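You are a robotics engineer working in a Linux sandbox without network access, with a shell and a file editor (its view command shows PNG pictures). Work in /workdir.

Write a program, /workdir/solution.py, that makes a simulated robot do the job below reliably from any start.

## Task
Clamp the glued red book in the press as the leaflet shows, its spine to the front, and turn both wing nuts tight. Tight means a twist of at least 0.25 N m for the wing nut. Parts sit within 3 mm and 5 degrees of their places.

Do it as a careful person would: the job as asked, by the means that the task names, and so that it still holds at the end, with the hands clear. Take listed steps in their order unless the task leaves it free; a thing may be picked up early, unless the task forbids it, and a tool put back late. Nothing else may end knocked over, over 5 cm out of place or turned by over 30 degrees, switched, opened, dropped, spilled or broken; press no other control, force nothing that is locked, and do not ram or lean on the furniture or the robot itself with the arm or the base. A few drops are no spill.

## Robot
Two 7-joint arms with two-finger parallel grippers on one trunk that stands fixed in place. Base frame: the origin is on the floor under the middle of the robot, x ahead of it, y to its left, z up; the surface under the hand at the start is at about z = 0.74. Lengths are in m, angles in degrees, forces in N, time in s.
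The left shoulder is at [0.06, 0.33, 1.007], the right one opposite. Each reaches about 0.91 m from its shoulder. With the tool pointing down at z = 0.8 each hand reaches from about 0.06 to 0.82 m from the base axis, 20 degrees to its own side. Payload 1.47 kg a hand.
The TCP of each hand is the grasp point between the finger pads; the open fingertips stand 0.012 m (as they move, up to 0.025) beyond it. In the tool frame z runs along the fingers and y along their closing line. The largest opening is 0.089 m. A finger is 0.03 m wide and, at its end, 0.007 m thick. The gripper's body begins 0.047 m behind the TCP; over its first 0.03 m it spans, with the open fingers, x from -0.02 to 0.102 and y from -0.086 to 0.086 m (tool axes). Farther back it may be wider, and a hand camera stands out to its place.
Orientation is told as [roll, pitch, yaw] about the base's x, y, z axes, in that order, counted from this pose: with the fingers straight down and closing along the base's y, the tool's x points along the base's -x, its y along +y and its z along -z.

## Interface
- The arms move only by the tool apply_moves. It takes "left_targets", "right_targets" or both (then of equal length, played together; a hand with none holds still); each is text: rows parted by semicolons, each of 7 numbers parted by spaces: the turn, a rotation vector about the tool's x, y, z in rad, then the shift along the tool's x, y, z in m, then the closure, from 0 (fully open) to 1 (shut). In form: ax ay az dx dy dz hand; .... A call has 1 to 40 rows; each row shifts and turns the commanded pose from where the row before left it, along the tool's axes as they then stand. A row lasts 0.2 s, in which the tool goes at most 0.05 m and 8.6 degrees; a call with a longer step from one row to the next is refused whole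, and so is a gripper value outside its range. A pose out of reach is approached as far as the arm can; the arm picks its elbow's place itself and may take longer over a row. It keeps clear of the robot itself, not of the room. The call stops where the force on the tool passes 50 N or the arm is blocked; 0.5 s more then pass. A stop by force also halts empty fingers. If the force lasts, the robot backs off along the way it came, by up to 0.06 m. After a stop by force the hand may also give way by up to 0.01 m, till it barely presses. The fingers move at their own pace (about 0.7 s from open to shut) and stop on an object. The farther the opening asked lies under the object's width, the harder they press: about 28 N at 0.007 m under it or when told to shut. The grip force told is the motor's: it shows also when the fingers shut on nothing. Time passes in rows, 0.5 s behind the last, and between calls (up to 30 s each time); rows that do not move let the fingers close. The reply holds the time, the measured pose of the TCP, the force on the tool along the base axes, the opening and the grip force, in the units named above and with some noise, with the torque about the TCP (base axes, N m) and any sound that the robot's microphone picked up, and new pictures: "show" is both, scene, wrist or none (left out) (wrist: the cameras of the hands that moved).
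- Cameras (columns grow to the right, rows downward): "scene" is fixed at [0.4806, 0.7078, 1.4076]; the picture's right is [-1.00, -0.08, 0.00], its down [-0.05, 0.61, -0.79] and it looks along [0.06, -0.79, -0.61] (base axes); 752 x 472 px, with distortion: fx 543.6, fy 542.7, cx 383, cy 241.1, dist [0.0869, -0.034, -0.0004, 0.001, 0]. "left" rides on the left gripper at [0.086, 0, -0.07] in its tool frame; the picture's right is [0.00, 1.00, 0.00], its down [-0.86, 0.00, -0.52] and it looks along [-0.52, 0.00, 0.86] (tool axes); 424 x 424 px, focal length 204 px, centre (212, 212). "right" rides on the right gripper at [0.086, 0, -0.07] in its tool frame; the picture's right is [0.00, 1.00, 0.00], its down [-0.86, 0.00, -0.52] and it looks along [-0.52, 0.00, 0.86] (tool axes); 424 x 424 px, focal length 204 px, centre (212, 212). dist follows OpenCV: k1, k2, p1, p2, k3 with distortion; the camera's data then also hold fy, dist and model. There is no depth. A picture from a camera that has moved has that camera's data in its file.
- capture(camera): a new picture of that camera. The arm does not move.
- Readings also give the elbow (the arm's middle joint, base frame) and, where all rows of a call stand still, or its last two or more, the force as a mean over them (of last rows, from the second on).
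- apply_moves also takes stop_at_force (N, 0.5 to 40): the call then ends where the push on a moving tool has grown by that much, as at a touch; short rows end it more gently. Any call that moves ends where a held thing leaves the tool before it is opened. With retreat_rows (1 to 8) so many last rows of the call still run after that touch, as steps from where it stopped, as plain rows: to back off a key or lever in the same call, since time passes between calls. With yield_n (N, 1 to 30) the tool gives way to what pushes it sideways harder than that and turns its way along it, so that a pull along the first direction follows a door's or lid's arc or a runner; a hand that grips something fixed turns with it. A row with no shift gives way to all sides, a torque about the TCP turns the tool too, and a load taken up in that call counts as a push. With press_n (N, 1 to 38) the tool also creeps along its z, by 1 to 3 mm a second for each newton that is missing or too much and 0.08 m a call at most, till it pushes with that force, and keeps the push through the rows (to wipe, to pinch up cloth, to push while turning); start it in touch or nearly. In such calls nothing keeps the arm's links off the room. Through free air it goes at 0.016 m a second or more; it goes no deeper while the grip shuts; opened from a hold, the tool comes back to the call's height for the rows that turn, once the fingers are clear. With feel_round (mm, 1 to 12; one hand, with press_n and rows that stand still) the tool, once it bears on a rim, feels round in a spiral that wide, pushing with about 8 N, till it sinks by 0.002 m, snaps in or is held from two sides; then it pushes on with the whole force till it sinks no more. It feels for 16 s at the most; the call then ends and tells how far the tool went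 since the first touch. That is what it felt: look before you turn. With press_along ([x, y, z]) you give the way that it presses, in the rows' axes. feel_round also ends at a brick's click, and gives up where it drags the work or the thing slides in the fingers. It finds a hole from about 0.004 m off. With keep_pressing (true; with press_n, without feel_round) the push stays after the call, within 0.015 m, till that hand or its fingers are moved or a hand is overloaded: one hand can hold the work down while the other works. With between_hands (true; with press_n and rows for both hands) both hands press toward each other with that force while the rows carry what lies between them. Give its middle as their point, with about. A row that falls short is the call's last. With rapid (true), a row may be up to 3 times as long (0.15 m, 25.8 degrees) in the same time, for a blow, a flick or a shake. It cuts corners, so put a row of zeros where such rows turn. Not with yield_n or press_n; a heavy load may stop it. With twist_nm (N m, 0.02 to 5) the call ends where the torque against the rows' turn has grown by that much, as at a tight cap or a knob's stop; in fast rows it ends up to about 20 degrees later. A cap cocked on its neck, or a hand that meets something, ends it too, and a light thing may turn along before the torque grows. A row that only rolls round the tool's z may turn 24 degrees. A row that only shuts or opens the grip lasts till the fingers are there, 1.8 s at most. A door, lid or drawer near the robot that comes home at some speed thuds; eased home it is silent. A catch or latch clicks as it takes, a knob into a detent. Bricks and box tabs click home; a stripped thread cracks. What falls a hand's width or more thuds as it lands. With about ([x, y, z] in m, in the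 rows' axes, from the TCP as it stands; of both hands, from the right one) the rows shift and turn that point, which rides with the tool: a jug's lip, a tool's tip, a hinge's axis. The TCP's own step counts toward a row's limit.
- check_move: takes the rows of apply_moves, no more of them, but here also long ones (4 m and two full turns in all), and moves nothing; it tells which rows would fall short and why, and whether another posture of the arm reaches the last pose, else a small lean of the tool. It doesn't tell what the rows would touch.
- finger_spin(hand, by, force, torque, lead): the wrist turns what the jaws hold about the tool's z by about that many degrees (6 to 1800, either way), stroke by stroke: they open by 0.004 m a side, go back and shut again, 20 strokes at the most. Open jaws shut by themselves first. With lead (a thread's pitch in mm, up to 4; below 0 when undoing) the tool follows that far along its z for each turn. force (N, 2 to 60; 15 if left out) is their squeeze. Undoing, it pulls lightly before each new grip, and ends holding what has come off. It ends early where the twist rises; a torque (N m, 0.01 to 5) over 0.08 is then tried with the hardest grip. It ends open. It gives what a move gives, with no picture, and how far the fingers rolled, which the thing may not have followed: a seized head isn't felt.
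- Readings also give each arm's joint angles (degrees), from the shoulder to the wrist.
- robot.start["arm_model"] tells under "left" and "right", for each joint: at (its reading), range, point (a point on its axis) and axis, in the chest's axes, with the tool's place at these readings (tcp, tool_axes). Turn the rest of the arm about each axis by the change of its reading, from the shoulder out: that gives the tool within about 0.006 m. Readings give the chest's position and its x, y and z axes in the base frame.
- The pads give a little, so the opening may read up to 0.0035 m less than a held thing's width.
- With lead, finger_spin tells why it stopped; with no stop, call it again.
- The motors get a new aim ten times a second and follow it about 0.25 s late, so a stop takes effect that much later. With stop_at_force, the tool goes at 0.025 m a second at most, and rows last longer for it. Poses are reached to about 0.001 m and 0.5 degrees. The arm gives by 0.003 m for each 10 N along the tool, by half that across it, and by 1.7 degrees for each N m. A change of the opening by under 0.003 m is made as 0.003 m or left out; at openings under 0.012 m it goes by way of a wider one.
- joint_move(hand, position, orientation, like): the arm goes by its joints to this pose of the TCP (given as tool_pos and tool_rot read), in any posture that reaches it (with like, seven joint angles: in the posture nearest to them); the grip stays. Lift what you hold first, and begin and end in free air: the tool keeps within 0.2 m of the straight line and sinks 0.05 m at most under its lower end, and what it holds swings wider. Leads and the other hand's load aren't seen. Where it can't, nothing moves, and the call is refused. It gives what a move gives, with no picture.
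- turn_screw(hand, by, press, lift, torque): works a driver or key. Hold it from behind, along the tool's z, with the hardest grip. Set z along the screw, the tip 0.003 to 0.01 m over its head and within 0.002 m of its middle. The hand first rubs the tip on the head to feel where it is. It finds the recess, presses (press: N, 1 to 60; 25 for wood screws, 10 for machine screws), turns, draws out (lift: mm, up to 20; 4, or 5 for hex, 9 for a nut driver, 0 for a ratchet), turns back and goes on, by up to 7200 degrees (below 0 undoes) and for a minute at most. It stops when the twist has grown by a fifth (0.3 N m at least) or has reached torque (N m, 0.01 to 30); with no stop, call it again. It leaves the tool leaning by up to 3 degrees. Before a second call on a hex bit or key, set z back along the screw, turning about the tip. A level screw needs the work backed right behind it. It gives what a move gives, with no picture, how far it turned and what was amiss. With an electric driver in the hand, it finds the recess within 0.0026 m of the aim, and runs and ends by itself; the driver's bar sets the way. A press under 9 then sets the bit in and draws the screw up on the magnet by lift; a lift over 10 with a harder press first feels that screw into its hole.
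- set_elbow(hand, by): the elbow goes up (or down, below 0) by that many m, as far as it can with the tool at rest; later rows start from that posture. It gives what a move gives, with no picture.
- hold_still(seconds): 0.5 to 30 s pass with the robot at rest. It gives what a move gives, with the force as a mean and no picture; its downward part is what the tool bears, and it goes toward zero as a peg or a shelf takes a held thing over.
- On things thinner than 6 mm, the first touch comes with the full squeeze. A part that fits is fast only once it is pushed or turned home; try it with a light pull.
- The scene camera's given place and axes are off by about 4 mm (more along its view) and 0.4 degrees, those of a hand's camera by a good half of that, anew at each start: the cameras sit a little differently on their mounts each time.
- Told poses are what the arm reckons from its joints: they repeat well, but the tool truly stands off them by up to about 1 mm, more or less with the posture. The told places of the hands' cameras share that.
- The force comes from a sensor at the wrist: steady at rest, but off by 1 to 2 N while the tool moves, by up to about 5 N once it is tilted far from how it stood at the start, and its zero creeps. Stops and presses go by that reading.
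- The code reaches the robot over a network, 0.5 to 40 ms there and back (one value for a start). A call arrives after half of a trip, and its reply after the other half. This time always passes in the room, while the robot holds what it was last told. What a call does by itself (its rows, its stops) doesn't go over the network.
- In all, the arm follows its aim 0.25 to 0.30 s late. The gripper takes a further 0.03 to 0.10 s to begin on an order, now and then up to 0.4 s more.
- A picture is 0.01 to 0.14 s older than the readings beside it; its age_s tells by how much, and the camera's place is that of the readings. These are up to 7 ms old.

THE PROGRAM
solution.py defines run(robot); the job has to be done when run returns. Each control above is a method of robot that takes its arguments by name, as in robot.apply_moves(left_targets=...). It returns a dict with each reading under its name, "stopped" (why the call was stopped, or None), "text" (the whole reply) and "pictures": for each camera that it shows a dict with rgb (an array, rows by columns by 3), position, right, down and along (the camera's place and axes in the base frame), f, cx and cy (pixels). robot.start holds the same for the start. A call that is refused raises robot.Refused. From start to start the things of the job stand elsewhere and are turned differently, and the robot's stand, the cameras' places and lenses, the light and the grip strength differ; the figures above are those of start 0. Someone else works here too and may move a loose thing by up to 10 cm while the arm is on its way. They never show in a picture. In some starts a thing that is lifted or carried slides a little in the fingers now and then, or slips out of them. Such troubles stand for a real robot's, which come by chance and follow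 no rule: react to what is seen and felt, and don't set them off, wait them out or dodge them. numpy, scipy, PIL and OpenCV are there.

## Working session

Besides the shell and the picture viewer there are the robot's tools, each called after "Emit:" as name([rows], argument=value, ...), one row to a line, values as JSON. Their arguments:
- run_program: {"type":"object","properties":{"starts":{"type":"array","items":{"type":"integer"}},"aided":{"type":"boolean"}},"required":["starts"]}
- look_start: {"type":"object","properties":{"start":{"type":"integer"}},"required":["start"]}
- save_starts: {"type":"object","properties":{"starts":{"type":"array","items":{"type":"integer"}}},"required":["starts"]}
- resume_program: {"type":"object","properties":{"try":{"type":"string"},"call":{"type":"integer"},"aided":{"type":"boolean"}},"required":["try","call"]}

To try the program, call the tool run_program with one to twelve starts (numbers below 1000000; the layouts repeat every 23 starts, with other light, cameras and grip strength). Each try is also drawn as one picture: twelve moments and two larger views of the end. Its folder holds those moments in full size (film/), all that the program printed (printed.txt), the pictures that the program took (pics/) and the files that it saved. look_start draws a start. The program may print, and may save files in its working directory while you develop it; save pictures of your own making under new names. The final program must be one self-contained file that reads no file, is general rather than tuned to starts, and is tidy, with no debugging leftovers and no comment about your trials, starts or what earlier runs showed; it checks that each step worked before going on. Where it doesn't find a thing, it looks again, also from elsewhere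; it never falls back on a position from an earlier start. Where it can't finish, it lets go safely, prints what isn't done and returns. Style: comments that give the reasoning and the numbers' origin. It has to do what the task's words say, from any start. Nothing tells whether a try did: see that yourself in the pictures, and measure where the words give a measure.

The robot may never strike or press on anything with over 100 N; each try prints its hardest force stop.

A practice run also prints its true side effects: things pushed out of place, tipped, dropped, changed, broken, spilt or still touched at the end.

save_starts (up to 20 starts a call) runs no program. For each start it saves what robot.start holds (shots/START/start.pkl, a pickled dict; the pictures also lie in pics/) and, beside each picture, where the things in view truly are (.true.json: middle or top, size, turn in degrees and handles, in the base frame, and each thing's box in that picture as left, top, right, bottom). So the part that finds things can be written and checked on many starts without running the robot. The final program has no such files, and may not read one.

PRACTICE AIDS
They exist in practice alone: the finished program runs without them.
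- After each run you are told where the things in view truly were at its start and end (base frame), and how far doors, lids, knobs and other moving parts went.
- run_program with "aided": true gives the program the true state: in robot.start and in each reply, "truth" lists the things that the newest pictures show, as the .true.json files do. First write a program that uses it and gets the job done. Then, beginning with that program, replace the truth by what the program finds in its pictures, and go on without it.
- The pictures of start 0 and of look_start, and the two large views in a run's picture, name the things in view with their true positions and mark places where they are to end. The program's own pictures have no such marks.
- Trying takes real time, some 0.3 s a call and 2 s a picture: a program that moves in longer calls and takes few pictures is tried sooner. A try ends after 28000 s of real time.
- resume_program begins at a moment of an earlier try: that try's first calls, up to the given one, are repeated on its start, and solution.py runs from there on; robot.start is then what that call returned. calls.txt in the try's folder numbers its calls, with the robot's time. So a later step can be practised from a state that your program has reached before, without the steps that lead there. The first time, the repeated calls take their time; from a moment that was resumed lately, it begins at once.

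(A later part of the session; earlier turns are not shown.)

```bash
cd /workdir && cat src/30_vision.py src/40_arm.py
```

```text
# ---------------------------------------------------------------------------- pictures

# Each material's hue (degrees), saturation and lightness, in logarithms against the grey mat.
TINTS = {'beech': ((-66, -41), (0.17, 0.58), (-0.55, 9)),
         'walnut': ((-44, -16), (0.15, 0.68), (-9, 0.12)),
         'red': ((-20, 15), (0.55, 9), (-9, 9)),
         'brass': ((-88, -60), (0.48, 9), (-9, 9)),
         'mat': ((-999, 999), (-9, 0.13), (-0.9, 9))}


class View:
    """A picture of a hand's camera, with the place it was taken from."""

    def __init__(self, picture, hand):
        axes = np.array([picture['right'], picture['down'], picture['along']]).T
        self.told = hand.base @ pose(np.array(picture['position']) * 1000, Rotation.from_matrix(axes).as_matrix())
        self.hand = hand
        self.gripper = Thing('hand', hand_shape(round(hand.width), False), hand.T)
        self.focal = picture['f']
        self.centre = np.array([picture['cx'], picture['cy']]) - 0.5
        self.rgb = cv2.GaussianBlur(picture['rgb'].astype(np.float32), (0, 0), 0.6)
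        self.size = self.rgb.shape[0]
        self.free = cv2.dilate(self.outline([self.gripper]), np.ones((5, 5), np.uint8)) == 0
        # Mat, floor and gripper are all grey, which undoes the camera's exposure and cast.
        log = np.log(self.rgb + 8)
        grey = log[(abs(log[..., 0] - log[..., 2] + 0.11) < 0.22) & (log[..., 1] > 4) & self.free]
        red, green, blue = np.moveaxis(log - (np.median(grey, 0) if len(grey) > 500 else (4.49, 4.57, 4.6)), 2, 0)
        self.colour = np.degrees(np.arctan2(blue - green, red - green)), np.hypot(blue - green, red - green), green
        self.maps = {}

    def likeness(self, stuff):
        """How much each pixel looks like a material, from 0 to 1."""
        if stuff not in self.maps:
            ramps = [np.clip(np.minimum(v - lo, hi - v) / soft + 0.5, 0, 1)
                     for v, (lo, hi), soft in zip(self.colour, TINTS[stuff], (7, 0.1, 0.3))]
            self.maps[stuff] = np.prod(ramps, axis=0).astype(np.float32)
        return self.maps[stuff]

    @property
    def camera(self):
        return self.told @ self.hand.mount

    def project(self, points):
        c = at(inv(self.camera), points)
        return c[:, :2] / np.maximum(c[:, 2:], 1) * self.focal + self.centre

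    def outline(self, things):
        """Mask of the pixels that these things cover."""
        mask = np.zeros((self.size, self.size), np.uint8)
        for thing in things:
            T = inv(self.camera) @ thing.T
            for solid in thing.shape.solids:
                ends = at(T, [e[:2] for e in solid.edges])
                ends = np.vstack([ends, ends[:, ::-1]])
                a, b = ends[ends[:, 0, 2] > 5].transpose(1, 0, 2)
                if len(a):
                    # Edges that pass the camera are cut off just before it.
                    cut = a + (b - a) * np.minimum(1, (a[:, 2:] - 5) / np.maximum(a[:, 2:] - b[:, 2:], 1e-9))
                    px = (cut[:, :2] / cut[:, 2:] * self.focal + self.centre) * 8
                    cv2.fillConvexPoly(mask, cv2.convexHull(px.round().astype(np.int32)), 1, shift=3)
        return mask

    def has_colour_of(self, thing):
        """Whether the thing's material shows where it should; a washer only mirrors what is round it."""
        stuff, covered = thing.shape.main_stuff, (self.outline([thing]) > 0) & self.free
        return covered.any() and (stuff is None or self.likeness(stuff)[covered].mean() > 0.2)

    def edges_of(self, thing, others):
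        """The points of a thing's edges that should show, and which of them are on its outline."""
        shape, eye = thing.shape, self.camera[:3, 3]
        sight = unit(at(inv(thing.T), eye) - shape.points)
        a, b = (shape.face_a * sight).sum(1), (shape.face_b * sight).sum(1)
        rim = (a > 0) ^ (b > 0)
        # A crease beside a face seen edge on is too near the next edge to be told from it.
        index = np.flatnonzero(rim | shape.crease & (np.minimum(a, b) > 0.2))
        points = at(thing.T, shape.points[index])
        px = self.project(points).round().astype(int)
        ok = ((px > 5) & (px < self.size - 6)).all(1) & (at(inv(self.camera), points)[:, 2] > 25)
        ok[ok] = self.free[px[ok, 1], px[ok, 0]] | ~self.gripper.hides(points[ok], eye, 1)
        for other in {thing, *others}:
            ok[ok] = ~other.hides(points[ok], eye, -0.2)
        return index[ok], rim[index[ok]]

    def match(self, thing, index, rim, reach):
        """Look across each edge, up to reach pixels, for where it lies in the picture.

        Gives the points, the pixels they are off by, how those change as a point moves, and which were found.
        """
        shape, R = thing.shape, thing.T[:3, :3]
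        points = at(thing.T, shape.points[index])
        px = self.project(points)
        slope = np.stack([self.project(points + e * 0.01) - px for e in (X, Y, Z)], axis=2) / 0.01
        along = unit(np.einsum('nij,nj->ni', slope, shape.tangents[index] @ R.T))
        across = along[:, ::-1] * [1, -1]
        gain = np.einsum('ni,nij->nj', across, slope)
        outward = np.where((gain * ((shape.face_a + shape.face_b)[index] @ R.T)).sum(1) < 0, -1, 1)[:, None]
        across, gain = across * outward, gain * outward

        steps = np.arange(-reach - 2, reach + 2.01, 0.5)
        grid = (px[:, None, None] + steps[:, None, None] * across[:, None, None] +
                np.array([-1, 0, 1])[:, None] * along[:, None, None]).astype(np.float32).reshape(len(px), -1, 2)

        def profile(image):
            return cv2.remap(image, grid, None, cv2.INTER_CUBIC).reshape(len(px), len(steps), 3, -1).mean(2)

        rgb = profile(self.rgb)
        step = np.linalg.norm(rgb[:, 2:] - rgb[:, :-2], axis=2)
        before, here, after = step[:, 2:-4], step[:, 3:-3], step[:, 4:-2]
        contrast = here / (rgb[:, 4:-4].mean(2) + 40)
        score = np.sqrt(contrast) * np.exp(-0.5 * (steps[4:-4] / (0.6 * reach)) ** 2)
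        score *= (here > before) & (here >= after) & (contrast > 0.035)
        for stuff in TINTS.keys() & set(shape.stuff[index]):
            # On its outline the thing's own material should end.
            like = profile(self.likeness(stuff))[..., 0]
            chosen = rim & (shape.stuff[index] == stuff)
            score[chosen] *= np.exp(like[:, :-8] - like[:, 8:])[chosen]
        best = np.arange(len(px)), score.argmax(1)
        bend = np.minimum(before[best] - 2 * here[best] + after[best], -1e-6)
        miss = steps[4:-4][best[1]] + 0.25 * (before[best] - after[best]) / bend
        return points, miss, gain, score[best] > 0


def fit(views, free, others, reaches=(6, 4, 2.5, 2), hands=()):
    """Move things until their edges lie on those in the pictures; gives the share of each thing's that do.

    free tells for each thing how far it may be off: three shifts and three turns in its own axes.
    The mounts of the cameras of the given hands are fitted along with them.
    """
    things = list(free)
    start = [t.T for t in things] + [h.mount for h in hands]
    spread = np.concatenate([*free.values(), *[(2.5, 2.5, 5, 0.25, 0.25, 0.25)] * len(hands)])
    moved = np.zeros(len(spread))
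    for reach in reaches:
        rows, misses = [np.zeros((0, len(spread)))], [[]]
        owner, seen = [[]], np.zeros(len(things))
        for view, (i, thing) in itertools.product(views, enumerate(things)):
            index, rim = view.edges_of(thing, [*things, *others])
            seen[i] += len(index)
            if not len(index):
                continue
            points, miss, gain, found = view.match(thing, index, rim, reach)
            J = np.zeros((len(points), len(spread)))
            movers = [(i, thing.T, 1)] + [(len(things) + k, view.camera, -1) for k, h in enumerate(hands) if h is view.hand]
            for k, T, sign in movers:
                J[:, 6 * k:6 * k + 6] = sign * np.c_[gain @ T[:3, :3], np.radians(np.cross(points - T[:3, 3], gain)) @ T[:3, :3]]
            rows.append(J[found])
            misses.append(miss[found])
            owner.append(np.full(found.sum(), i))
        J, miss, owner = np.vstack(rows), np.concatenate(misses), np.concatenate(owner)
        change = np.zeros(len(spread))
        for _ in range(8):
            # Neighbouring points err alike, so each counts as if it were good to a pixel only.
            weight = 1 / (1 + ((miss - J @ change) / (reach / 5)) ** 2)
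            change = np.linalg.solve(J.T @ (J * weight[:, None]) + np.diag(spread ** -2.0),
                                     J.T @ (weight * miss) - moved / spread ** 2)
        moved += change
        poses = [T @ pose_of(m) for T, m in zip(start, moved.reshape(-1, 6))]
        for thing, T in zip(things, poses):
            thing.T = T
        for hand, T in zip(hands, poses[len(things):]):
            hand.mount = T
    close = abs(miss - J @ change) < 0.9
    return [(close & (owner == i)).sum() / (seen[i] + 4) for i in range(len(things))]


def search(view, shape, height, xs, ys, others, yaws, count=3):
    """The likeliest poses, best first, of a shape that stands at a height anywhere in xs by ys.

    The picture is mapped onto a level plane through the thing. There a shift of the thing is
    nearly a shift of its outline, so one correlation tries all places of a tile for one yaw.
    """
    cell = 1.25 if shape.radius < 40 else 3.0
    eye, level = view.camera[:3, 3], height + shape.middle[2]
    half = int((shape.radius * 1.15 + 12) / cell)
    stuffs = TINTS.keys() & {s.stuff for s in shape.solids}
    like = np.max([view.likeness(s) for s in stuffs], axis=0) - 0.5 if stuffs else 0 * view.rgb[..., 0]
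    open_ = (view.free & (view.outline(others) == 0)).astype(np.float32)

    def template(middle, yaw):
        T = pose((*middle, height), turn(Z, yaw))

        def flat(points):
            d = at(T, points) - eye
            return (eye[:2] + d[:, :2] * (level - eye[2]) / d[:, 2:] - middle) / cell + half

        body = np.zeros((2 * half + 1,) * 2, np.uint8)
        for solid in shape.solids:
            cv2.fillConvexPoly(body, cv2.convexHull((flat(solid.corners) * 8).astype(np.int32)), 1, shift=3)
        border = cv2.dilate(body, None, iterations=4) - body
        sight = at(inv(T), eye) - shape.points
        a, b = (shape.face_a * sight).sum(1) > 0, (shape.face_b * sight).sum(1) > 0
        shows = (a ^ b) | (a & b & shape.crease)
        px = flat(shape.points[shows])
        way = unit(flat(shape.points[shows] + shape.tangents[shows]) - px) @ [1, 1j]
        lines = np.zeros(body.shape, complex)
        np.add.at(lines, tuple(np.clip(px.round().astype(int), 0, 2 * half).T[::-1]), -way ** 2 / len(px))
        return np.dstack([body / body.sum() - border / border.sum(), lines.real, lines.imag]).astype(np.float32)

    def tile(middle, span, yaws):
        slide = int(span / cell)
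        ticks = np.arange(-half - slide, half + slide + 1) * cell
        gx, gy = np.meshgrid(middle[0] + ticks, middle[1] + ticks)
        grid = view.project(np.c_[gx.ravel(), gy.ravel(), np.full(gx.size, level)])
        grid = grid.astype(np.float32).reshape(*gx.shape, 2)
        shown, tint, rgb = (cv2.remap(im, grid, None, cv2.INTER_LINEAR) for im in (open_, like, view.rgb))
        if (shown * (tint >= 0))[half:-half, half:-half].sum() < 10:
            return
        # Edges go in by twice their direction, so that it doesn't matter which side is the lighter.
        slope = sum((cv2.Sobel(c, -1, 1, 0) + 1j * cv2.Sobel(c, -1, 0, 1)) ** 2 for c in cv2.split(np.log(rgb + 40)))
        slope = slope / (abs(slope) + 0.25) * cv2.erode(shown, None)
        image = np.dstack([tint * shown, slope.real, slope.imag]).astype(np.float32)
        for yaw in yaws:
            score = cv2.matchTemplate(image, template(middle, yaw), cv2.TM_CCORR)
            for _ in range(count):
                _, top, _, spot = cv2.minMaxLoc(score)
                yield top, middle + (np.array(spot) - slide) * cell, yaw
                cv2.circle(score, spot, int(18 / cell), -1, -1)

    def best_of(found):
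        best = []
        for f in sorted(found, key=lambda f: -f[0]):
            if len(best) < count and all(np.linalg.norm(f[1] - b[1]) > 18 for b in best):
                best.append(f)
        return best

    middles = itertools.product(*[np.linspace(*r, 2 * int(np.ceil(np.ptp(r) / 100)) + 1)[1::2] for r in (xs, ys)])
    best = best_of(f for middle in middles for f in tile(np.array(middle), 50, yaws))
    # The outline of a tall thing changes across a tile, so each find is tried again in a tile of its own.
    for _ in range(2):
        best = best_of(best + [f for _, middle, _ in best for f in tile(middle, 18, yaws)])
    return [(score, pose((*middle, height), turn(Z, yaw))) for score, middle, yaw in best]


# ---------------------------------------------------------------------------- an arm

DOWN = np.diag([-1.0, 1, -1])
# The wrist gets 649 mm from the shoulder. With the elbow quite straight the arm may bend the
# wrong way and stay so, hence a margin.
REACH = 644


class Trouble(Exception):
    """A step did not go as it should. Its weight counts toward giving up."""
    weight = 1


class DeadEnd(Trouble):
    """Trouble that another go is unlikely to cure."""
    weight = 10


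def tool_axes(spin, lean=0, toward=0):
    """Fingers down, spun about the vertical, then leant so that they point toward a bearing."""
    return turn(turn(Z, toward) @ Y, -lean) @ turn(Z, spin) @ DOWN


def swing_of(way):
    """The rotation vector that leans the fingers from straight down till they point this way."""
    return unit(np.cross(-Z, way)) * np.degrees(np.arccos(np.clip(-way[2], -1, 1)))


def between(A, B, step, degrees):
    """Evenly spaced poses from A, left out, to B."""
    move = twist_of(inv(A) @ B)
    n = int(max(np.linalg.norm(move[:3]) / step, np.linalg.norm(move[3:]) / degrees)) + 1
    return [A @ pose_of(move * i / n) for i in range(1, n + 1)]


class Hand:
    def __init__(self, robot, side):
        self.robot, self.side, self.sign = robot, side, 1 if side == 'left' else -1
        self.shoulder = np.array(robot.start['chest position']) * 1000 + (60, self.sign * 330, 0)
        self.mount = np.eye(4)            # where the camera truly sits, from where it is told to
        self.base = np.eye(4)             # makes this arm's reckoning agree with the other's
        self.load = self.hold = None      # the thing in the fingers, and its pose in the tool frame
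        self.gripped = 0                  # the opening at which the fingers met it
        self.read(robot.start)
        self.aim, self.opening = self.T, FULL_OPEN

    def read(self, reply):
        def get(name):
            return np.array(reply[f'{self.side}_{name}'])

        axes = Rotation.from_euler('xyz', get('tool_rot'), degrees=True).as_matrix() @ DOWN
        self.T = self.base @ pose(get('tool_pos') * 1000, axes)
        self.width = float(get('gripper_width')) * 1000
        self.force, self.torque, self.joints = get('force'), get('wrist_torque'), get('joint angles')
        if self.load:
            self.load.T = self.T @ self.hold

    # What the arm can reach

    def azimuth(self, T):
        return bearing(T[:3, 3] - self.shoulder)

    def stretch(self, T):
        """Shoulder to wrist: the wrist lies 247 mm behind the TCP and 76 mm to the side."""
        d = T[:3, 3] - self.shoulder
        along = d @ T[:3, 2]
        return np.hypot(np.sqrt(max(d @ d - along ** 2, 0)) - 76, along - 247)

    def eased(self, T, pivot=None, axis=None, reach=REACH + 1.5):
        """The pose, leant away from the shoulder just as far as it takes to reach it."""
        if pivot is None:
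            pivot = (T @ self.hold if self.load else T)[:3, 3]
        away = np.cross(T[:3, 2], T[:3, 3] - self.shoulder)
        axis = away if axis is None else axis * np.sign(axis @ away)
        for degrees in np.arange(0, 60, 0.25):
            U = turned(T, pivot, axis, degrees)
            if self.stretch(U) <= reach:
                break
        return U

    def wind(self, T, near=180):
        """How far the last joint is wound up at a pose: it has about 20 to 340 degrees."""
        upright = rotation(-swing_of(T[:3, 2])) @ T[:3, :3]
        return near + wrap(self.sign * (bearing(-upright[:, 0]) - self.azimuth(T)) - near)

    def line(self, A, B):
        """Poses from A to B that spin the way round that the last joint allows."""
        ends = [np.r_[T[:3, 3], swing_of(T[:3, 2]), self.azimuth(T) + self.sign * self.wind(T, near)]
                for T, near in ((A, self.joints[6] + 180), (B, 180))]
        d = ends[1] - ends[0]
        n = int(max(np.linalg.norm(d[:3]) / 30, (np.linalg.norm(d[3:6]) + abs(d[6])) / 7)) + 1
        return [self.eased(pose(e[:3], rotation(e[3:6]) @ tool_axes(e[6])))
                for e in np.linspace(*ends, n + 1)[1:]]

    # Moving

    def rows(self, poses):
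        steps = [twist_of(inv(A) @ B) for A, B in zip([self.aim, *poses], poses)]
        return ';'.join(' '.join(f'{v:.6f}' for v in (*np.radians(s[3:]), *s[:3] / 1000, 1 - self.opening / FULL_OPEN))
                        for s in steps)

    def play(self, poses, opening=None, **stop):
        """Go through the poses; tells whether the stop asked for came about."""
        self.opening = self.opening if opening is None else min(opening, FULL_OPEN)
        for i in range(0, len(poses), 40):
            part = poses[i:i + 40]
            if self.arrive(self.robot.apply_moves(**{f'{self.side}_targets': self.rows(part)}, **stop), part[-1], bool(stop)):
                return True
        return False

    def arrive(self, reply, T, may_stop=False):
        """Take in the reply to a move toward T; tells whether it was stopped."""
        self.read(reply)
        short = np.linalg.norm((self.T - T)[:3, 3]) > 6 or 'out of reach' in reply['text']
        # Rows add to the commanded pose, which a stop sets back to where the tool is.
        self.aim = self.T if reply['stopped'] or short else T
        if self.load and self.width < self.gripped - PAD_GIVE:
            lost, self.load, lost.T = self.load, None, None
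            raise Trouble(f'the {lost.name} slipped out of the fingers')
        if (reply['stopped'] or short) and not (reply['stopped'] and may_stop):
            raise Trouble(f'the {self.side} arm did not get where it should')
        return bool(reply['stopped'])

    def straight(self, A, B, step=20):
        return [self.eased(T) for T in between(A, B, step, 6)]

    def move(self, T, step=20, **more):
        return self.play(self.straight(self.aim, T, step), **more)

    def feel(self, T, force):
        """Go toward a pose until the hand meets something; tells whether it did."""
        return self.move(T, 2.5, stop_at_force=force)

    def settle(self, T, within):
        """Go to a pose nearby, finely. The joints stick by chance within a millimetre, so come at it anew till it is met."""
        aim = T
        for _ in range(6):
            self.play(self.straight(self.aim, shifted(aim, (-2, 2, 3)), 10) + [shifted(aim, (-2, -2, 3))] * 2 + [aim] * 2)
            off = (T - self.T)[:3, 3]
            if np.linalg.norm(off[:2]) < within:
                break
            aim = shifted(aim, off / 3)

    def grip(self, opening):
        self.play([self.aim], opening)

    def roll(self, degrees, advance=0, **stop):
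        """Turn about the fingers' own axis, which may go in longer rows than other turns."""
        shares = np.linspace(0, 1, int(abs(degrees) / 20) + 2)[1:]
        return self.play([self.aim @ pose(Z * advance * s, turn(Z, degrees * s)) for s in shares], **stop)

    def by_joints(self, T, like):
        """Try a move by the joints to a pose, in the posture nearest to some angles; tells whether it was made."""
        told = inv(self.base) @ T
        angles = Rotation.from_matrix(told[:3, :3] @ DOWN).as_euler('xyz', degrees=True)
        try:
            reply = self.robot.joint_move(hand=self.side, position=(told[:3, 3] / 1000).tolist(),
                                          orientation=angles.tolist(), like=[float(q) for q in like])
        except self.robot.Refused:
            return False
        self.arrive(reply, T)
        return True

    def pose_at(self, joints):
        """The tool's pose at some joint angles, from the arm's model."""
        start = self.robot.start
        model = start['arm_model'][self.side]
        T = pose(np.array(model['tcp']) * 1000, np.array(model['tool_axes']).T)
        for i in reversed(range(7)):
            T = turned(T, np.array(model['point'][i]) * 1000, np.array(model['axis'][i]), joints[i] - model['at'][i])
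        return self.base @ pose(np.array(start['chest position']) * 1000, np.array(start['chest axes']).T) @ T

    def unflip(self):
        """Turn the wrist back to the middle of its range, in steps that are short enough to be allowed."""
        *arm, roll, bend, spin = joints = self.joints
        level = self.T[2, 3]
        for like in np.linspace(joints, [*arm, 0, bend * np.cos(np.radians(roll)), np.clip(roll + spin, -160, 160)], 4)[1:]:
            T = self.pose_at(like)
            self.by_joints(shifted(T, Z * max(0, level - T[2, 3])), like)

    def swing(self, T):
        """Go by the joints to a pose in free air, elbow up and wrist in the middle of its range.

        Long runs of rows let the posture drift, so they are the last resort.
        """
        def made():
            return any(self.by_joints(T, [*shoulder, 110, 0, 50, self.wind(T) - 180])
                       for shoulder in ([15 - self.sign * self.azimuth(T), 10, -15], self.joints[:3]))

        if made():
            return
        if abs(self.joints[4]) > 90:
            self.unflip()
            if made():
                return
        self.play(self.line(self.aim, T))

    def rest(self):
        self.read(self.robot.hold_still(seconds=0.5))

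    def look(self):
        self.rest()
        return View(self.robot.capture(camera=self.side)['pictures'][self.side], self)
```

```bash
cd /workdir && cat src/50_bench.py
```

```text
# ---------------------------------------------------------------------------- knowing the bench

# How far a thing may be off from where it is thought to be, as shifts and turns in its own axes.
RESTING = (8, 8, 0.2, 0.1, 0.1, 8)
ASKEW = (8, 8, 6, 20, 20, 8)
PROPPED = (8, 8, 1, 2.5, 2.5, 8)
IN_LOCATORS = (1.5, 1.5, 0.1, 0.03, 0.03, 0.7)
ON_ROD = (0.5, 0.5, 3, 0.1, 0.1, 15)
IN_FINGERS = (0.6, 1, 5, 1.5, 0.5, 0.5)
# The share of a thing's edges that has to be found: for it to count as seen, for a single picture to
# settle where it lies, and for no other explanation to be worth trying.
SEEN, SURE, WELL_SEEN = 0.55, 0.67, 0.78

# Places of the TCP over the bed's frame for the left hand, with spin, lean and its bearing. The first
# three see the bed from three sides, which tells the camera's mount; the others see the hand's side.
LOOKOUTS = [((-90, 120, 205), 60, 20, -70), ((-70, 0, 205), 160, 35, -15), ((-70, -60, 210), 250, 15, 60),
            ((-150, 290, 205), 180, 25, 0), ((-110, 380, 205), 90, 25, -90)]
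MORE_LOOKOUTS = [((-40, 300, 210), 170, 30, -10), ((-190, 90, 205), 150, 25, -30), ((-150, 430, 205), 200, 25, 20)]


class Bench:
    """Where things are, and how a hand gets about among them."""

    def __init__(self, robot):
        self.robot = robot
        self.left, self.right = self.hands = Hand(robot, 'left'), Hand(robot, 'right')
        self.kit, self.bed = Thing('mat', KIT), Thing('bed', BED)
        self.book, self.board = Thing('book', BOOK), Thing('pressing board', BOARD)
        self.bar, self.fence = Thing('cross bar', BAR), Thing('fence', FENCE)
        self.washers = [Thing('washer', WASHER) for _ in SIDES]
        self.nuts = [Thing('wing nut', NUT) for _ in SIDES]
        self.parts = [self.book, self.board, self.bar, self.fence, *self.nuts, *self.washers]
        self.seats = {}                   # the parts that are in the press, in the bed's frame
        self.out = set(self.hands)        # the hands that are not parked

    def things(self, *but):
        return [t for t in (self.kit, self.bed, *self.parts) if t.T is not None and t not in but]

    def obstacles(self, *but):
        return [Thing('room', ROOM, self.kit.T), *self.things(*but)]

    def hand_for(self, part):
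        """The kit has fence, book and board on the left, the rest on the right."""
        return self.left if part in (self.fence, self.book, self.board) else self.right

    def on_bed(self, T):
        return inv(self.bed.T) @ T

    # Getting about

    def clear(self, T, opening, margin, but=()):
        """Whether a hand at this pose keeps a margin from everything."""
        body = Thing('hand', hand_shape(round(opening)), T)
        return not any(body.touches(other, margin) for other in self.obstacles(*but))

    def travel(self, hand, goal, opening=None):
        """Bring a hand to a pose, with the other one out of its way."""
        for other in self.out - {hand}:
            self.park(other)
        self.out.add(hand)
        self.cross(hand, goal, opening)

    def cross(self, hand, goal, opening=None):
        """Up, across and down. A move by the joints may sag 50 mm, so it starts that far over the rods."""
        body = hand_shape(round(hand.width)).corners
        if hand.load:
            body = np.vstack([body, at(hand.hold, hand.load.shape.corners)])
        hang = -min((body @ T[2, :3]).min() for T in [hand.aim, *hand.line(hand.aim, goal)])
        level = self.kit.place[2] + ROD_TOP + 52 + hang
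        A, B = (shifted(T, Z * max(0, level - T[2, 3])) for T in (hand.aim, goal))
        if A[2, 3] > hand.aim[2, 3] + 5:
            stops = [hand.aim, A]
            # A load from near the table's front edge is brought in over the mat once it clears the parts there.
            inward = X * (self.kit.place[0] - 130 - hand.load.place[0] if hand.load else 0)
            if inward[0] > 10 and A[2, 3] > hand.aim[2, 3] + 70:
                stops[1:] = shifted(hand.aim, Z * 35), shifted(hand.aim, Z * 60 + inward), shifted(A, inward)
            hand.play([T for leg in zip(stops, stops[1:]) for T in hand.straight(*leg)])
        hand.swing(hand.eased(B))
        if B[2, 3] > goal[2, 3] + 1 or opening not in (None, hand.opening):
            hand.move(goal, opening=opening)

    def carry_low(self, hand, goal):
        """Go straight where there is room for hand and load, so that an unsure hold has no height to fail at."""
        part, way = hand.load, hand.line(hand.aim, goal)
        if all(self.clear(T, hand.width, 8, [part]) and
               not any(Thing(part.name, part.shape, T @ hand.hold).touches(t, 8) for t in self.obstacles(part)) for T in way):
            hand.play(way)
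        else:
            self.travel(hand, goal)

    def park(self, hand):
        """Aside of the kit and high, where the other arm has the whole bench to itself."""
        self.cross(hand, pose(hand.shoulder + (320, hand.sign * 120, 20), tool_axes(hand.sign * 90)))
        self.out.discard(hand)

    def look_from(self, hand, lookout):
        (x, y, z), spin, lean, toward = lookout
        self.travel(hand, pose(at(self.kit.T, (x, hand.sign * y, z)), tool_axes(hand.sign * spin, lean, hand.sign * toward)),
                    None if hand.load else FULL_OPEN)
        return hand.look()

    # Finding things

    def survey(self):
        """Find the press, calibrate both cameras on it, and find the parts."""
        self.kit.T = self.guess_press()
        self.park(self.left)
        taken = {}
        for hand in (self.right, self.left):
            views = taken[hand] = [self.look_from(hand, lookout) for lookout in LOOKOUTS]
            T = self.calibrate(hand, views)
            if self.bed.T is None:
                self.kit.T = self.bed.T = T
            else:
                hand.base = self.kit.T @ inv(T)
                hand.T, hand.aim = hand.base @ hand.T, hand.base @ hand.aim
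                for view in views:
                    view.told, view.gripper.T = hand.base @ view.told, hand.base @ view.gripper.T
        for part in self.parts:
            hand = self.hand_for(part)
            ys = sorted((hand.sign * 480, hand.sign * -60))
            for i in (3, 4, 0, 1):
                if self.spot(part, taken[hand][i], (-280, 110), ys, taken[hand]):
                    break

    def guess_press(self):
        """The bed roughly: in the first pictures, else from higher up. The mat lies on the table at 740."""
        views = [View(self.robot.start['pictures'][hand.side], hand) for hand in self.hands]
        for hand in (*self.hands, None):
            found = [f for view in views
                     for f in search(view, BED, 740 + MAT_THICK, (480, 880), (-300, 300), [], range(-18, 19, 6), 1)]
            score, T = max(found, key=lambda f: f[0], default=(0, None))
            if score > 0.45:
                return T
            if hand:
                hand.swing(pose((430, hand.sign * 200, 1120), tool_axes(hand.sign * 20, 15)))
                views = [hand.look()]
        raise DeadEnd('the press is not in sight')

    def calibrate(self, hand, views):
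        """Fit the camera's mount so that all views agree on one pose of bed and mat; gives that pose."""
        x, y, z = self.kit.place
        guesses = [f for view in views[:3]
                   for f in search(view, BED, z, (x - 100, x + 100), (y - 100, y + 100), [], range(-18, 19, 3), 2)]
        for _, T in sorted(guesses, key=lambda f: -f[0]):
            station, hand.mount = Thing('station', STATION, T), np.eye(4)
            share, = fit(views, {station: (20, 20, 2, 0.05, 0.05, 5)}, self.things(self.kit, self.bed),
                         (12, 8, 5, 3, 2, 2), [hand])
            if share > 0.65:
                return station.T
        raise Trouble(f'the {hand.side} camera does not make out the press')

    def tops(self, part, xs, ys):
        """The tops within xs by ys of the mat's frame that a part may lie on: height, and extent in x and y."""
        # On a thing of its own wood a part could not be told from that thing.
        big = [t for t in self.things(self.fence, *self.nuts, *self.washers) if t.shape.main_stuff != part.shape.main_stuff]
        for corners in [TABLE.corners] + [at(inv(self.kit.T) @ t.T, s.corners) for t in big for s in t.shape.solids]:
            low, high = np.clip([corners.min(0)[:2], corners.max(0)[:2]], *np.c_[xs, ys])
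            if (high - low > max(15, part.shape.radius / 2)).all():
                top = at(self.kit.T, [(x, y, corners[:, 2].max()) for x, y in rectangle(*np.c_[low, high])])
                yield top[:, 2].mean(), *np.c_[top.min(0), top.max(0)][:2]

    def may_lie(self, trial, part):
        """Whether a part could lie so: borne from below, and neither in something nor one with its twin."""
        others = self.obstacles(part)
        slack = 1.5 + trial.shape.radius * np.linalg.norm(trial.T[:2, 2])
        raised = Thing(part.name, trial.shape, shifted(trial.T, Z * 3))
        return any(t.holds(trial.place, slack) for t in others) and not any(
            t.holds(trial.place + Z * slack, 0) or raised.touches(t, -min(1.5 + slack / 3, 7)) or
            t.upright is part.upright and np.linalg.norm(t.place - trial.place) < 18 for t in others)

    def spot(self, part, view, xs, ys, views=()):
        """Search a picture for a part, upright or fallen, within xs by ys of the mat's frame; tells whether it is there.

        A find is tested in all the given views. One view alone can't tell a tilt, and has to fit better.
        """
        others, best = self.things(part), 0

        @functools.cache
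        def guesses(shape):
            half = 180 if shape in TUMBLED_NUTS else 90
            yaws = [0] if shape is WASHER else np.arange(-half, half, np.clip(600 // shape.radius, 5, 15))
            finds = []
            for level, *extent in self.tops(part, xs, ys):
                higher = [t for t in others if t is not self.kit and at(t.T, t.shape.middle)[2] > level]
                finds += search(view, shape, level, *extent, higher, yaws)
            return sorted((f for f in finds if f[0] > 0.3), key=lambda f: -f[0])[:8]

        # The plainest explanations go first, and a good one ends the search.
        spreads, enough = ((RESTING, ASKEW), SEEN) if len(views) > 1 else ([RESTING], SURE)
        for spread, shape in itertools.product(spreads, (part.upright, *FALLEN.get(part.upright, ()))):
            for score, T in guesses(shape) if best < WELL_SEEN else ():
                trial = Thing(part.name, shape, T)
                for _ in range(2 if spread is ASKEW else 1):
                    share, = fit(views or [view], {trial: spread}, others, (9, 6, 4, 2.5, 2))
                # The more freedom a fit has, the less it proves.
                share = share / shape.crisp - 0.1 * (spread is ASKEW)
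                merit = share + (score - 0.6) / 4
                if (share > enough and merit > best and tilt_of(trial.T) < 55 and
                        view.has_colour_of(trial) and self.may_lie(trial, part)):
                    best, part.shape, part.T, part.views = merit, shape, trial.T, list(views)
        return best > 0

    @staticmethod
    def leeway(part):
        """How far a known part may be off, whichever of its faces is down."""
        up = abs(part.T[2, :3])
        spread = RESTING if up.max() > np.cos(np.radians(1.5)) else PROPPED
        return (np.reshape(spread, (2, 3)) @ np.eye(3)[np.argsort(up, kind='stable')]).ravel()

    def best_fit(self, view, part, guesses, spread):
        """Fit a part from one guess after another, till one fits well; gives the best share."""
        best = -1
        for guess in guesses:
            trial = Thing(part.name, part.shape, guess)
            share, = fit([view], {trial: spread}, self.things(part))
            if share > best + 0.06:
                best, part.T = share, trial.T
            if best > WELL_SEEN:
                break
        return best

    def follow(self, part, view):
        """Refine a part's pose in a close picture, or search that for it; tells whether it is seen."""
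        last, others = part.T, self.things(part)
        plain, leaning = (Thing(part.name, part.shape, last) for _ in range(2))

        def share_of(trial):
            return fit([view], {trial: self.leeway(trial)}, others)[0] / part.shape.crisp

        # Right where it was seen before, a part needs less proof than at a new place.
        share = share_of(plain)
        part.T = plain.T if share > (SURE if np.linalg.norm(plain.place - last[:3, 3]) > 2 else 0.9 * SEEN) else None
        if share < WELL_SEEN and part.views:
            # It may lean on something, which only shows together with the pictures from afar.
            for _ in range(2):
                fit([*part.views, view], {leaning: ASKEW}, others)
            differs = tilt_of(inv(last) @ leaning.T) > 8 or abs(leaning.place[2] - last[2, 3]) > 4
            if (part.T is None or differs) and share_of(leaning) > max(SURE, share + 0.1) and self.may_lie(leaning, part):
                part.T = leaning.T
        x, y, _ = (inv(self.kit.T) @ last)[:3, 3]
        return part.T is not None or self.spot(part, view, (x - 130, x + 130), (y - 130, y + 130))

    def find(self, *parts):
        """Look for parts all over the bench: from three lookouts, then from more, then with the other hand."""
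        for part in parts:
            part.T = None
        for hand in sorted(self.hands, key=lambda hand: hand is not self.hand_for(parts[0])):
            views = []
            for lookout in LOOKOUTS[3:] + MORE_LOOKOUTS + LOOKOUTS[:2]:
                views.append(self.look_from(hand, lookout))
                fresh = views if len(views) == 3 else views[3:][-1:]
                parts = [part for part in parts
                         if not any(self.spot(part, view, (-300, 150), (-520, 520), views) for view in fresh)]
                if not parts:
                    return
        raise DeadEnd(f'the {parts[0].name} is nowhere to be seen')

    def find_missing(self):
        # The right side goes first: as long as the bar is unknown, a stretch of it passes for the fence.
        for hand in (self.right, self.left):
            missing = [part for part in self.parts if part.T is None and self.hand_for(part) is hand]
            if missing:
                self.find(*missing)

    def watch_press(self, view):
        """Take the bed's pose anew: it has play, and each posture of an arm reckons a little differently."""
        fit([view], {self.bed: IN_LOCATORS}, self.things(self.bed), (4, 2.5, 2))
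        for part, seat in self.seats.items():
            part.T = self.bed.T @ seat
```

```bash
cd /workdir && sed -n 1,340p src/60_job.py
```

```text
# ---------------------------------------------------------------------------- taking and placing

def pinch(width, corner, lean, toward):
    """The tool, camera on top, with the lowest corners of its fingers either side of a point."""
    axes = tool_axes(toward + 180, lean, toward)
    return pose(corner - axes @ (-HALF_FINGER, 0, tip_beyond(width)), axes)


class Fitter(Bench):
    """Takes parts up and sets them down by sight and touch."""

    def holding(self, hand, part, T, grip, reach=REACH - 2):
        """The tool's pose for a part at T. Out of reach, a long part is pitched about its length."""
        return hand.eased(T @ grip, T[:3, 3], T[:3, 1] if part.shape.radius > 40 else None, reach)

    def best_grip(self, hand, part, width, grips, over, seat, pitch):
        """The cheapest of some grips that can be taken where the part lies and brought to its seat, if any can.

        Over the seat the part may hang askew by pitch degrees at the most. To its own cost a grip adds
        for that, for a skew at the taking, for a wrist that is wound far, and for little play in the opening.
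        """
        yaws = range(0, 360, 10 if part.shape is WASHER else 180)
        options = []
        for grip, cost in grips:
            there = self.holding(hand, part, over, grip)
            pitched = angle_between(there, over @ grip)
            for yaw in yaws if pitched <= pitch else ():
                lying = part.T @ pose(axes=turn(Z, yaw))
                here = self.holding(hand, part, lying, grip)
                skew, wound = angle_between(here, lying @ grip), abs(hand.wind(here) - 180)
                if skew <= 15 and wound < 140:
                    options += [(cost + 2 * pitched + 3 * skew + wound / 40 + 60 / play, grip, lying, here,
                                 shifted(there, (seat - over)[:3, 3]), width + play) for play in (24, 10)]
        for _, grip, lying, here, there, opening in sorted(options, key=lambda o: o[0]):
            # The fingers come within 1.5 mm of what the part rests on, so wider margins are checked 4 mm higher.
            if (self.clear(shifted(here, Z * 4), opening, 3.5) and self.clear(here, width, 0.5, [part]) and
                    self.clear(shifted(there, Z * 4), width + 10, 2, [part])):
                part.T = lying
                return grip, width, opening
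        return None

    def deepest_pinch(self, part, frame):
        """With the tool on its way along a frame's z: how deep it gets round a part, its pose, and the part's width."""
        x, y, z = at(inv(frame) @ part.T, part.shape.points).T
        y, z = y[abs(x) < HALF_FINGER], z[abs(x) < HALF_FINGER]
        bite, best = min(2, np.ptp(z) / 2), None
        for tips in z.min() + np.arange(bite + 0.1, min(35, np.ptp(z) + 2), 0.5):
            # Both pads have to get a bite of the part's body, not just meet one raised edge of it.
            met, bitten = y[z < tips + 1], y[z < tips - bite]
            width, aside = np.ptp(met), (met.min() + met.max()) / 2
            if max(6, width - 4) < np.ptp(bitten) < FULL_OPEN - 18 and abs(aside) < 7:
                T = frame @ pose((0, aside, tips - tip_beyond(width)))
                way_in = [shifted(T, Z * over) for over in ([0] if best else (0, 25, 60))]
                if not (self.clear(T, width, 0.2, [part]) and all(self.clear(U, width + 14, 0.2) for U in way_in)):
                    break
                best = tips - z.min(), T, width
        return best

    def any_grip(self, hand, part):
        """A pinch on a part however it lies, as deep, central and square as there is room for."""
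        middle, along = at(part.T, part.shape.middle), part.T[:3, 1]
        face = part.T[:3, np.argmax(abs(part.T[2, :3]))]
        square = swing_of(-face * np.sign(face[2]))
        # Each way is a spin of the tool and a slant of it; a group of ways is tried only if those before it all fail.
        spins = range(0, 360, 30 if part.shape is WASHER else 90 if part.upright is NUT else 180)
        groups = [itertools.product(spins, np.linspace(square, 0 * square, int(np.linalg.norm(square) / 5 + 1.5)))]
        if part.upright is NUT:
            # Best is by its wing tips, with the camera on the side that its top points to. To right a nut that
            # is on its back, the hand has to begin leant backward, as far as the camera clears the mat.
            own = part.T @ part.shape.own
            middle, along, face = at(own, Z * WING[2, 1]), np.cross(own[:3, 1], Z), Z
            along = -along * np.sign(along @ own[:3, 2] + 1e-9)
            groups = [[(0, unit(np.cross(-Z, along)) * back) for back in (37, 31) if tilt_of(own) > 100],
                      [(0, 0 * Z)], [(180, 0 * Z)], [(90, 0 * Z), (270, 0 * Z)]]
        # Close beside the press, the hand has to lean away from that.
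        groups += [itertools.product(spins, [turn(Z, b) @ X * lean for b in range(0, 360, 45)]) for lean in (15, 30, 45)]
        for ways in groups:
            options = []
            for (spin, slant), offset in itertools.product(ways, (0, -0.2, 0.2, -0.36, 0.36)):
                axes = rotation(slant) @ tool_axes(bearing(rotation(-slant) @ along) + spin)
                centre = middle + axes[:, 0] * offset * part.shape.radius
                frame = hand.eased(pose(centre - axes[:, 2] * 35, axes), centre, reach=REACH)
                found = abs(hand.wind(frame) - 180) < 145 and self.deepest_pinch(part, frame)
                if found:
                    depth, T, width = found
                    options.append((15 * abs(offset) + 40 * abs(frame[:3, 1] @ face) - depth, T, width))
            if options:
                _, T, width = min(options, key=lambda o: o[0])
                return inv(part.T) @ T, width, width + 14
        raise DeadEnd(f'the {part.name} lies where the hand cannot take it')

    def take(self, hand, part, stance, plan):
        """Look at the part from above, go down round it, look again, and grip it.

        plan gives the tool's pose in the part's frame, the part's width there, and the opening to come
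        with. It holds for one stance, within 8 degrees of level; only a washer may be more askew.
        With no stance given it holds however the part lies.
        """
        for _ in range(5):
            if part.T is None:
                self.find(part)
            suits = stance is None or part.shape is stance and (stance is WASHER or tilt_of(part.T) < 8)
            way = suits and plan()
            if not way:
                self.take(hand, part, None, lambda: self.any_grip(hand, part))
                raise Trouble(f'the {part.name} lay awkwardly and is set down anew')
            (grip, width, opening), planned = way, part.T

            def stayed():
                # The open fingers leave 5 mm a side at least. A part that has moved further needs a new plan.
                return (self.follow(part, hand.look()) and np.linalg.norm(part.place - planned[:3, 3]) < 5 and
                        angle_between(part.T, planned) < 12)

            self.travel(hand, shifted(self.holding(hand, part, part.T, grip), Z * 60), opening)
            if not stayed():
                continue
            goal = self.holding(hand, part, part.T, grip)
            if hand.move(goal, 5, stop_at_force=7):
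                # A touch within the last 2.5 mm is only the mat under the fingertips.
                if hand.T[2, 3] > goal[2, 3] + 2.5:
                    raise Trouble(f'the fingers met something beside the {part.name}')
                hand.move(shifted(hand.T, Z * 1.5))
            if not stayed():
                continue
            goal = self.holding(hand, part, part.T, grip)
            if np.linalg.norm((goal - hand.T)[:2, 3]) > 1.2:
                hand.settle(shifted(goal, Z * (hand.aim[2, 3] - goal[2, 3])), 1)
            # Where a part can only be had right at the ground, the fingertips feel for that.
            if stance is None and not self.clear(shifted(goal, -Z), width, 0, [part]):
                hand.grip(width + 8)
                hand.feel(shifted(hand.aim, Z * -5), 3)
                hand.move(shifted(hand.aim, -Z))
            hand.grip(0)
            # A tilted part squares up between the pads, and may turn out much narrower than it looked.
            if (width - PAD_GIVE if stance else 5) < hand.width < width + PAD_GIVE:
                return self.hold(hand, part, grip)
            hand.grip(opening)
        raise Trouble(f'the {part.name} could not be gripped')

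    def hold(self, hand, part, grip):
        """The pads centre a part and square it; the other ways it stays as it lay."""
        off = twist_of(inv(hand.T) @ part.T @ grip) * (1, 0, 1, 0, 1, 0)
        hand.load, hand.hold, hand.gripped, part.views = part, pose_of(off) @ inv(grip), hand.width, []

    def watch_load(self, hand):
        """See the press and the load in one picture, so that the camera's errors cancel."""
        view, part = hand.look(), hand.load
        self.watch_press(view)
        # It may have slid between the pads, or swivelled about their closing line.
        guesses = [hand.T @ pose(axes=turn(Y, swivel)) @ hand.hold @ pose(-Z * slide)
                   for swivel in (0, -8, 8, -16, 16) for slide in (0, 4, 8, 12)]
        # Less of a load shows than of a part on the bench, and its sides only edge on.
        if self.best_fit(view, part, guesses, IN_FINGERS) < 0.75 * SEEN:
            part.T = guesses[0]
            raise Trouble(f'the {part.name} was not where it should be in the fingers')
        hand.hold = inv(hand.T) @ part.T

    def present(self, hand, seat, within, aside=(0, 0, 0)):
        """Carry the load to a pose in the bed's frame, trimmed by sight.

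        Where it would hide its goal there, or be mistaken for it, it is looked at a little aside and above.
        """
        def goal(offset=(0, 0, 0)):
            return self.holding(hand, hand.load, self.bed.T @ seat @ pose(offset), inv(hand.hold))

        self.travel(hand, goal(aside))
        for _ in range(3):
            self.watch_load(hand)
            if np.linalg.norm((goal(aside) - hand.T)[:3, 3]) < 4:
                break
            hand.move(goal(aside), 10)
        if any(aside):
            hand.move(goal(Z * aside[2]))
            if hand.feel(goal(), 4):
                raise Trouble(f'the {hand.load.name} hangs lower than it seemed to')
        hand.settle(goal(), within)

    def lower(self, hand, height, force=4):
        """Lower the load till it bears, which should be at about this height; gives the height reached."""
        # Taking over the load's weight, the give of arm and pads and the stop's delay use up to 4 mm.
        if not hand.feel(shifted(hand.aim, Z * (height - 9 - self.on_bed(hand.load.T)[2, 3])), force):
            raise Trouble(f'the {hand.load.name} met nothing where it should bear')
        return self.on_bed(hand.load.T)[2, 3]

    @staticmethod
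    def thread(hand, goes_on):
        """Try a washer or nut on its rod. It has to be within a millimetre, so after a miss try that far to each side."""
        over = hand.aim
        for heading in (0, 180, 60, 240, 120, 300, None):
            if goes_on():
                return
            hand.move(shifted(hand.aim, Z * (over - hand.aim)[2, 3]), 5)
            if heading is not None:
                hand.settle(shifted(over, turn(Z, heading) @ X), 0.35)
        raise Trouble(f'the {hand.load.name} does not go on its rod')

    def let_go(self, hand, rise=45):
        hand.load = None
        hand.grip(hand.width + 12)
        hand.move(shifted(hand.aim, Z * rise))

    def put_down(self, hand):
        """Set the load on the open mat, the way up that it lay.

        A tumbled nut is tipped toward upright: it falls on its foot from within 40 degrees. If the grip doesn't
        allow that, the nut is laid where there is room for a better one.
        """
        part = hand.load
        x, _, z = (hand.hold @ part.shape.own)[:3, 2]
        lean = np.degrees(np.arctan2(x, -z) if part.upright is NUT else np.arcsin(hand.hold[0, 2]))
        righted = -36 < lean < MOST_LEAN + 36
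        lean = np.clip(lean, 0, MOST_LEAN) * righted
        # Long parts go along the mat, as they came. A steep lean is easiest straight ahead.
        liked = bearing(hand.aim[:3, 0]) if part.shape is WASHER else 0 if lean > 48 else -hand.sign * 90
        # A washer goes on one of its strips, where the fingers get past its rim, and a nut well clear of the leaflet.
        places = ([(STRIP_X, y, STRIP_TOP) for y in STRIP_YS] if part.shape is WASHER else
                  [(x, hand.sign * y, 0) for y in range(195, 390, 25) for x in range(-150, -20 if part.upright is NUT else 50, 15)])
        places.sort(key=lambda place: np.linalg.norm(at(self.kit.T, place) - part.place))
        for room, swerve, place in itertools.product((1, 0.6, 0.3), (0, 30, -30, 60, -60, 90, -90), places):
            spot = self.kit.T @ pose(place, turn(Z, liked + swerve + 90))
            extent = part.upright.high[:2].clip(16) + np.multiply((35, 20 if righted else 110), room)
            probe = Thing('room', Shape([box(*np.c_[-extent, extent], (1, 30))], spacing=8), spot)
            if any(probe.touches(t, 0) for t in self.obstacles(part)):
                continue
            T = pose(axes=spot[:3, :3] @ tool_axes(90, lean, -90))
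            # Pressed on the mat, a nut would pop out of a pinch on its wing tips; it is let go 3 mm short.
            lowest = min(at(T @ hand.hold, part.shape.corners)[:, 2].min() - 6 * (part.upright is NUT),
                         at(T, hand_shape(round(hand.width)).corners)[:, 2].min())
            T = shifted(T, spot[:3, 3] - np.r_[at(T @ hand.hold, part.shape.middle)[:2], lowest])
            if (hand.stretch(T) < REACH and abs(hand.wind(T) - 180) < 140 and
                    self.clear(shifted(T, Z * 4), hand.width + 12, 3, [part])):
                break
        else:
            raise DeadEnd(f'there is no room to set the {part.name} down')
        # It may hang lower than it did, so the last stretch goes by feel.
        self.carry_low(hand, shifted(T, Z * 30))
        hand.load = part.T = None
        hand.feel(shifted(T, Z * -3), 3)
        self.let_go(hand)

    def inspect(self, hand, part, seat, within=2.5):
        """See that a part sits at a place, by default well within the 3 mm and 5 degrees allowed."""
        view, part.T = hand.look(), self.bed.T @ seat
        self.watch_press(view)
        part.T = self.bed.T @ seat
        # A nut may have turned by any amount, and the turn of a round part is of no account.
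        guesses = [part.T @ pose(axes=turn(Z, yaw)) for yaw in (range(0, 180, 20) if part.shape is NUT else [0])]
        share = self.best_fit(view, part, guesses, ON_ROD if part.shape is NUT else self.leeway(part))
        off = twist_of(inv(seat) @ self.on_bed(part.T))
        if share < SEEN * part.shape.crisp:
            part.T = None
            raise Trouble(f'the {part.name} is not seen at its place')
        if np.linalg.norm(off[:3]) > within or part.shape not in (WASHER, NUT) and np.linalg.norm(off[3:]) > 1.2 * within:
            raise Trouble(f'the {part.name} is off its place')

    def confirm(self, hand, part, seat):
        self.seats.pop(part, None)
        self.inspect(hand, part, seat)
        self.seats[part] = self.on_bed(part.T)

    def bring_long(self, part, width, height, seat, lift, pitch, aside=(0, 0, 0)):
        """Take fence, board or bar from its own end of the bench and hold it lift over its seat.

        The fingertips go down to height on the part. They lean along it, best by 30 degrees: that saves
        reach, and brings the camera straight over the load and its goal.
        """
        hand, over = self.hand_for(part), shifted(seat, Z * lift)
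        grips = [(pinch(width, np.array([0, hand.sign * (offset + HALF_FINGER * np.cos(np.radians(2 * lean))), height]),
                        lean, -hand.sign * 90), offset / 8 + abs(lean - 30) / 4)
                 for lean in (30, 38, 45, 20, 10) for offset in (0, 20, 40, 60) if offset < part.shape.high[1] / 2]
        if not hand.load:
            self.take(hand, part, part.shape,
                      lambda: self.best_grip(hand, part, width, grips, self.bed.T @ over, self.bed.T @ seat, pitch))
        # The bar's holes are 0.35 mm wider than the rods on each side.
        self.present(hand, over, 0.35 if part is self.bar else 0.7, aside)
        return hand

    def bring_round(self, part, width, heights, side, seat_height):
        """Take a washer or nut by its rim, the fingertips at one of some heights on it, and hold it over a rod.

        Leant by 40 degrees or more, away from the shoulder, the right hand reaches either rod, and its camera
        looks straight down through the part.
        """
        hand = self.hand_for(part)
        heading = hand.azimuth(self.bed.T @ pose((0, side * ROD_Y, 0))) - bearing(self.bed.T[:3, 0])
        over = pose((0, side * ROD_Y, ROD_TOP + 4), turn(Z, heading - 90))
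        grips = [(pinch(width, Z * height, lean, 90), abs(lean - 40) / 4 + 2 * height)
                 for lean in (40, 45, 50, 55, 35) for height in heights]
        seat = shifted(over, Z * (seat_height - over[2, 3]))
        self.take(hand, part, part.upright,
                  lambda: self.best_grip(hand, part, width, grips, self.bed.T @ over, self.bed.T @ seat, 0.1))
        self.present(hand, over, 0.35, (0, -35, 10))
        return hand, over


# ---------------------------------------------------------------------------- the leaflet's steps

# Asked is 0.25 N m. This leaves room for the sensor's error, and is far from what strips a thread.
TIGHT = 0.45
# The weight of mishaps at which the job is given up: many small ones, or three dead ends.
PATIENCE = 25


class Job(Fitter):

    def __init__(self, robot):
        super().__init__(robot)
        self.down, self.tight, self.mishaps = set(), False, 0

    def to_do(self):
        """The steps that are not done, in the leaflet's order."""
        steps = [('fence in its slot', self.fit_fence, self.fence in self.seats),
                 ('book on the bed', self.lay_book, self.book in self.seats),
                 ('pressing board on the book', self.lay_board, self.board in self.seats),
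                 ('cross bar on the rods', self.fit_bar, self.bar in self.seats)]
        for what, step, parts, done in (('washer on its rod', self.fit_washer, self.washers, self.seats),
                                        ('wing nut on its rod', self.start_nut, self.nuts, self.seats),
                                        ('wing nut run down', self.run_down, self.nuts, self.down)):
            steps += [(f'{side} {what}', functools.partial(step, i), parts[i] in done) for i, side in enumerate(('left', 'right'))]
        steps.append(('wing nuts tight', self.tighten, self.tight))
        return [(name, step) for name, step, done in steps if not done]

    def raise_fence(self):
        """A lying fence offers only its edges. Laid to jut out over the bed's front, it offers its faces."""
        # 11.5 of its 32 mm jut out, so its middle is safely borne.
        fence, jutting = self.fence, pose((BED_FRONT + 4.5, 0, BED_TOP))
        hand = self.bring_long(fence, 32, 1.5, jutting, 8, 8)
        self.lower(hand, BED_TOP)
        self.let_go(hand)
        self.inspect(hand, fence, jutting)
        # The fingers slope by 20 degrees to keep the knuckles off the mat, and tip the fence up as they shut.
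        tipped = fence.T @ turned(pose((16, 0, 4), turn(Y, -90)), (16, 0, 0), Y, 20)
        grip = pinch(8, Z * 23, 25, -90)
        self.travel(hand, tipped @ shifted(grip, Z * 35), 38)
        if hand.move(tipped @ grip, 4, stop_at_force=5):
            raise Trouble('the fingers did not get round the fence')
        hand.grip(0)
        if abs(hand.width - 8) > PAD_GIVE:
```

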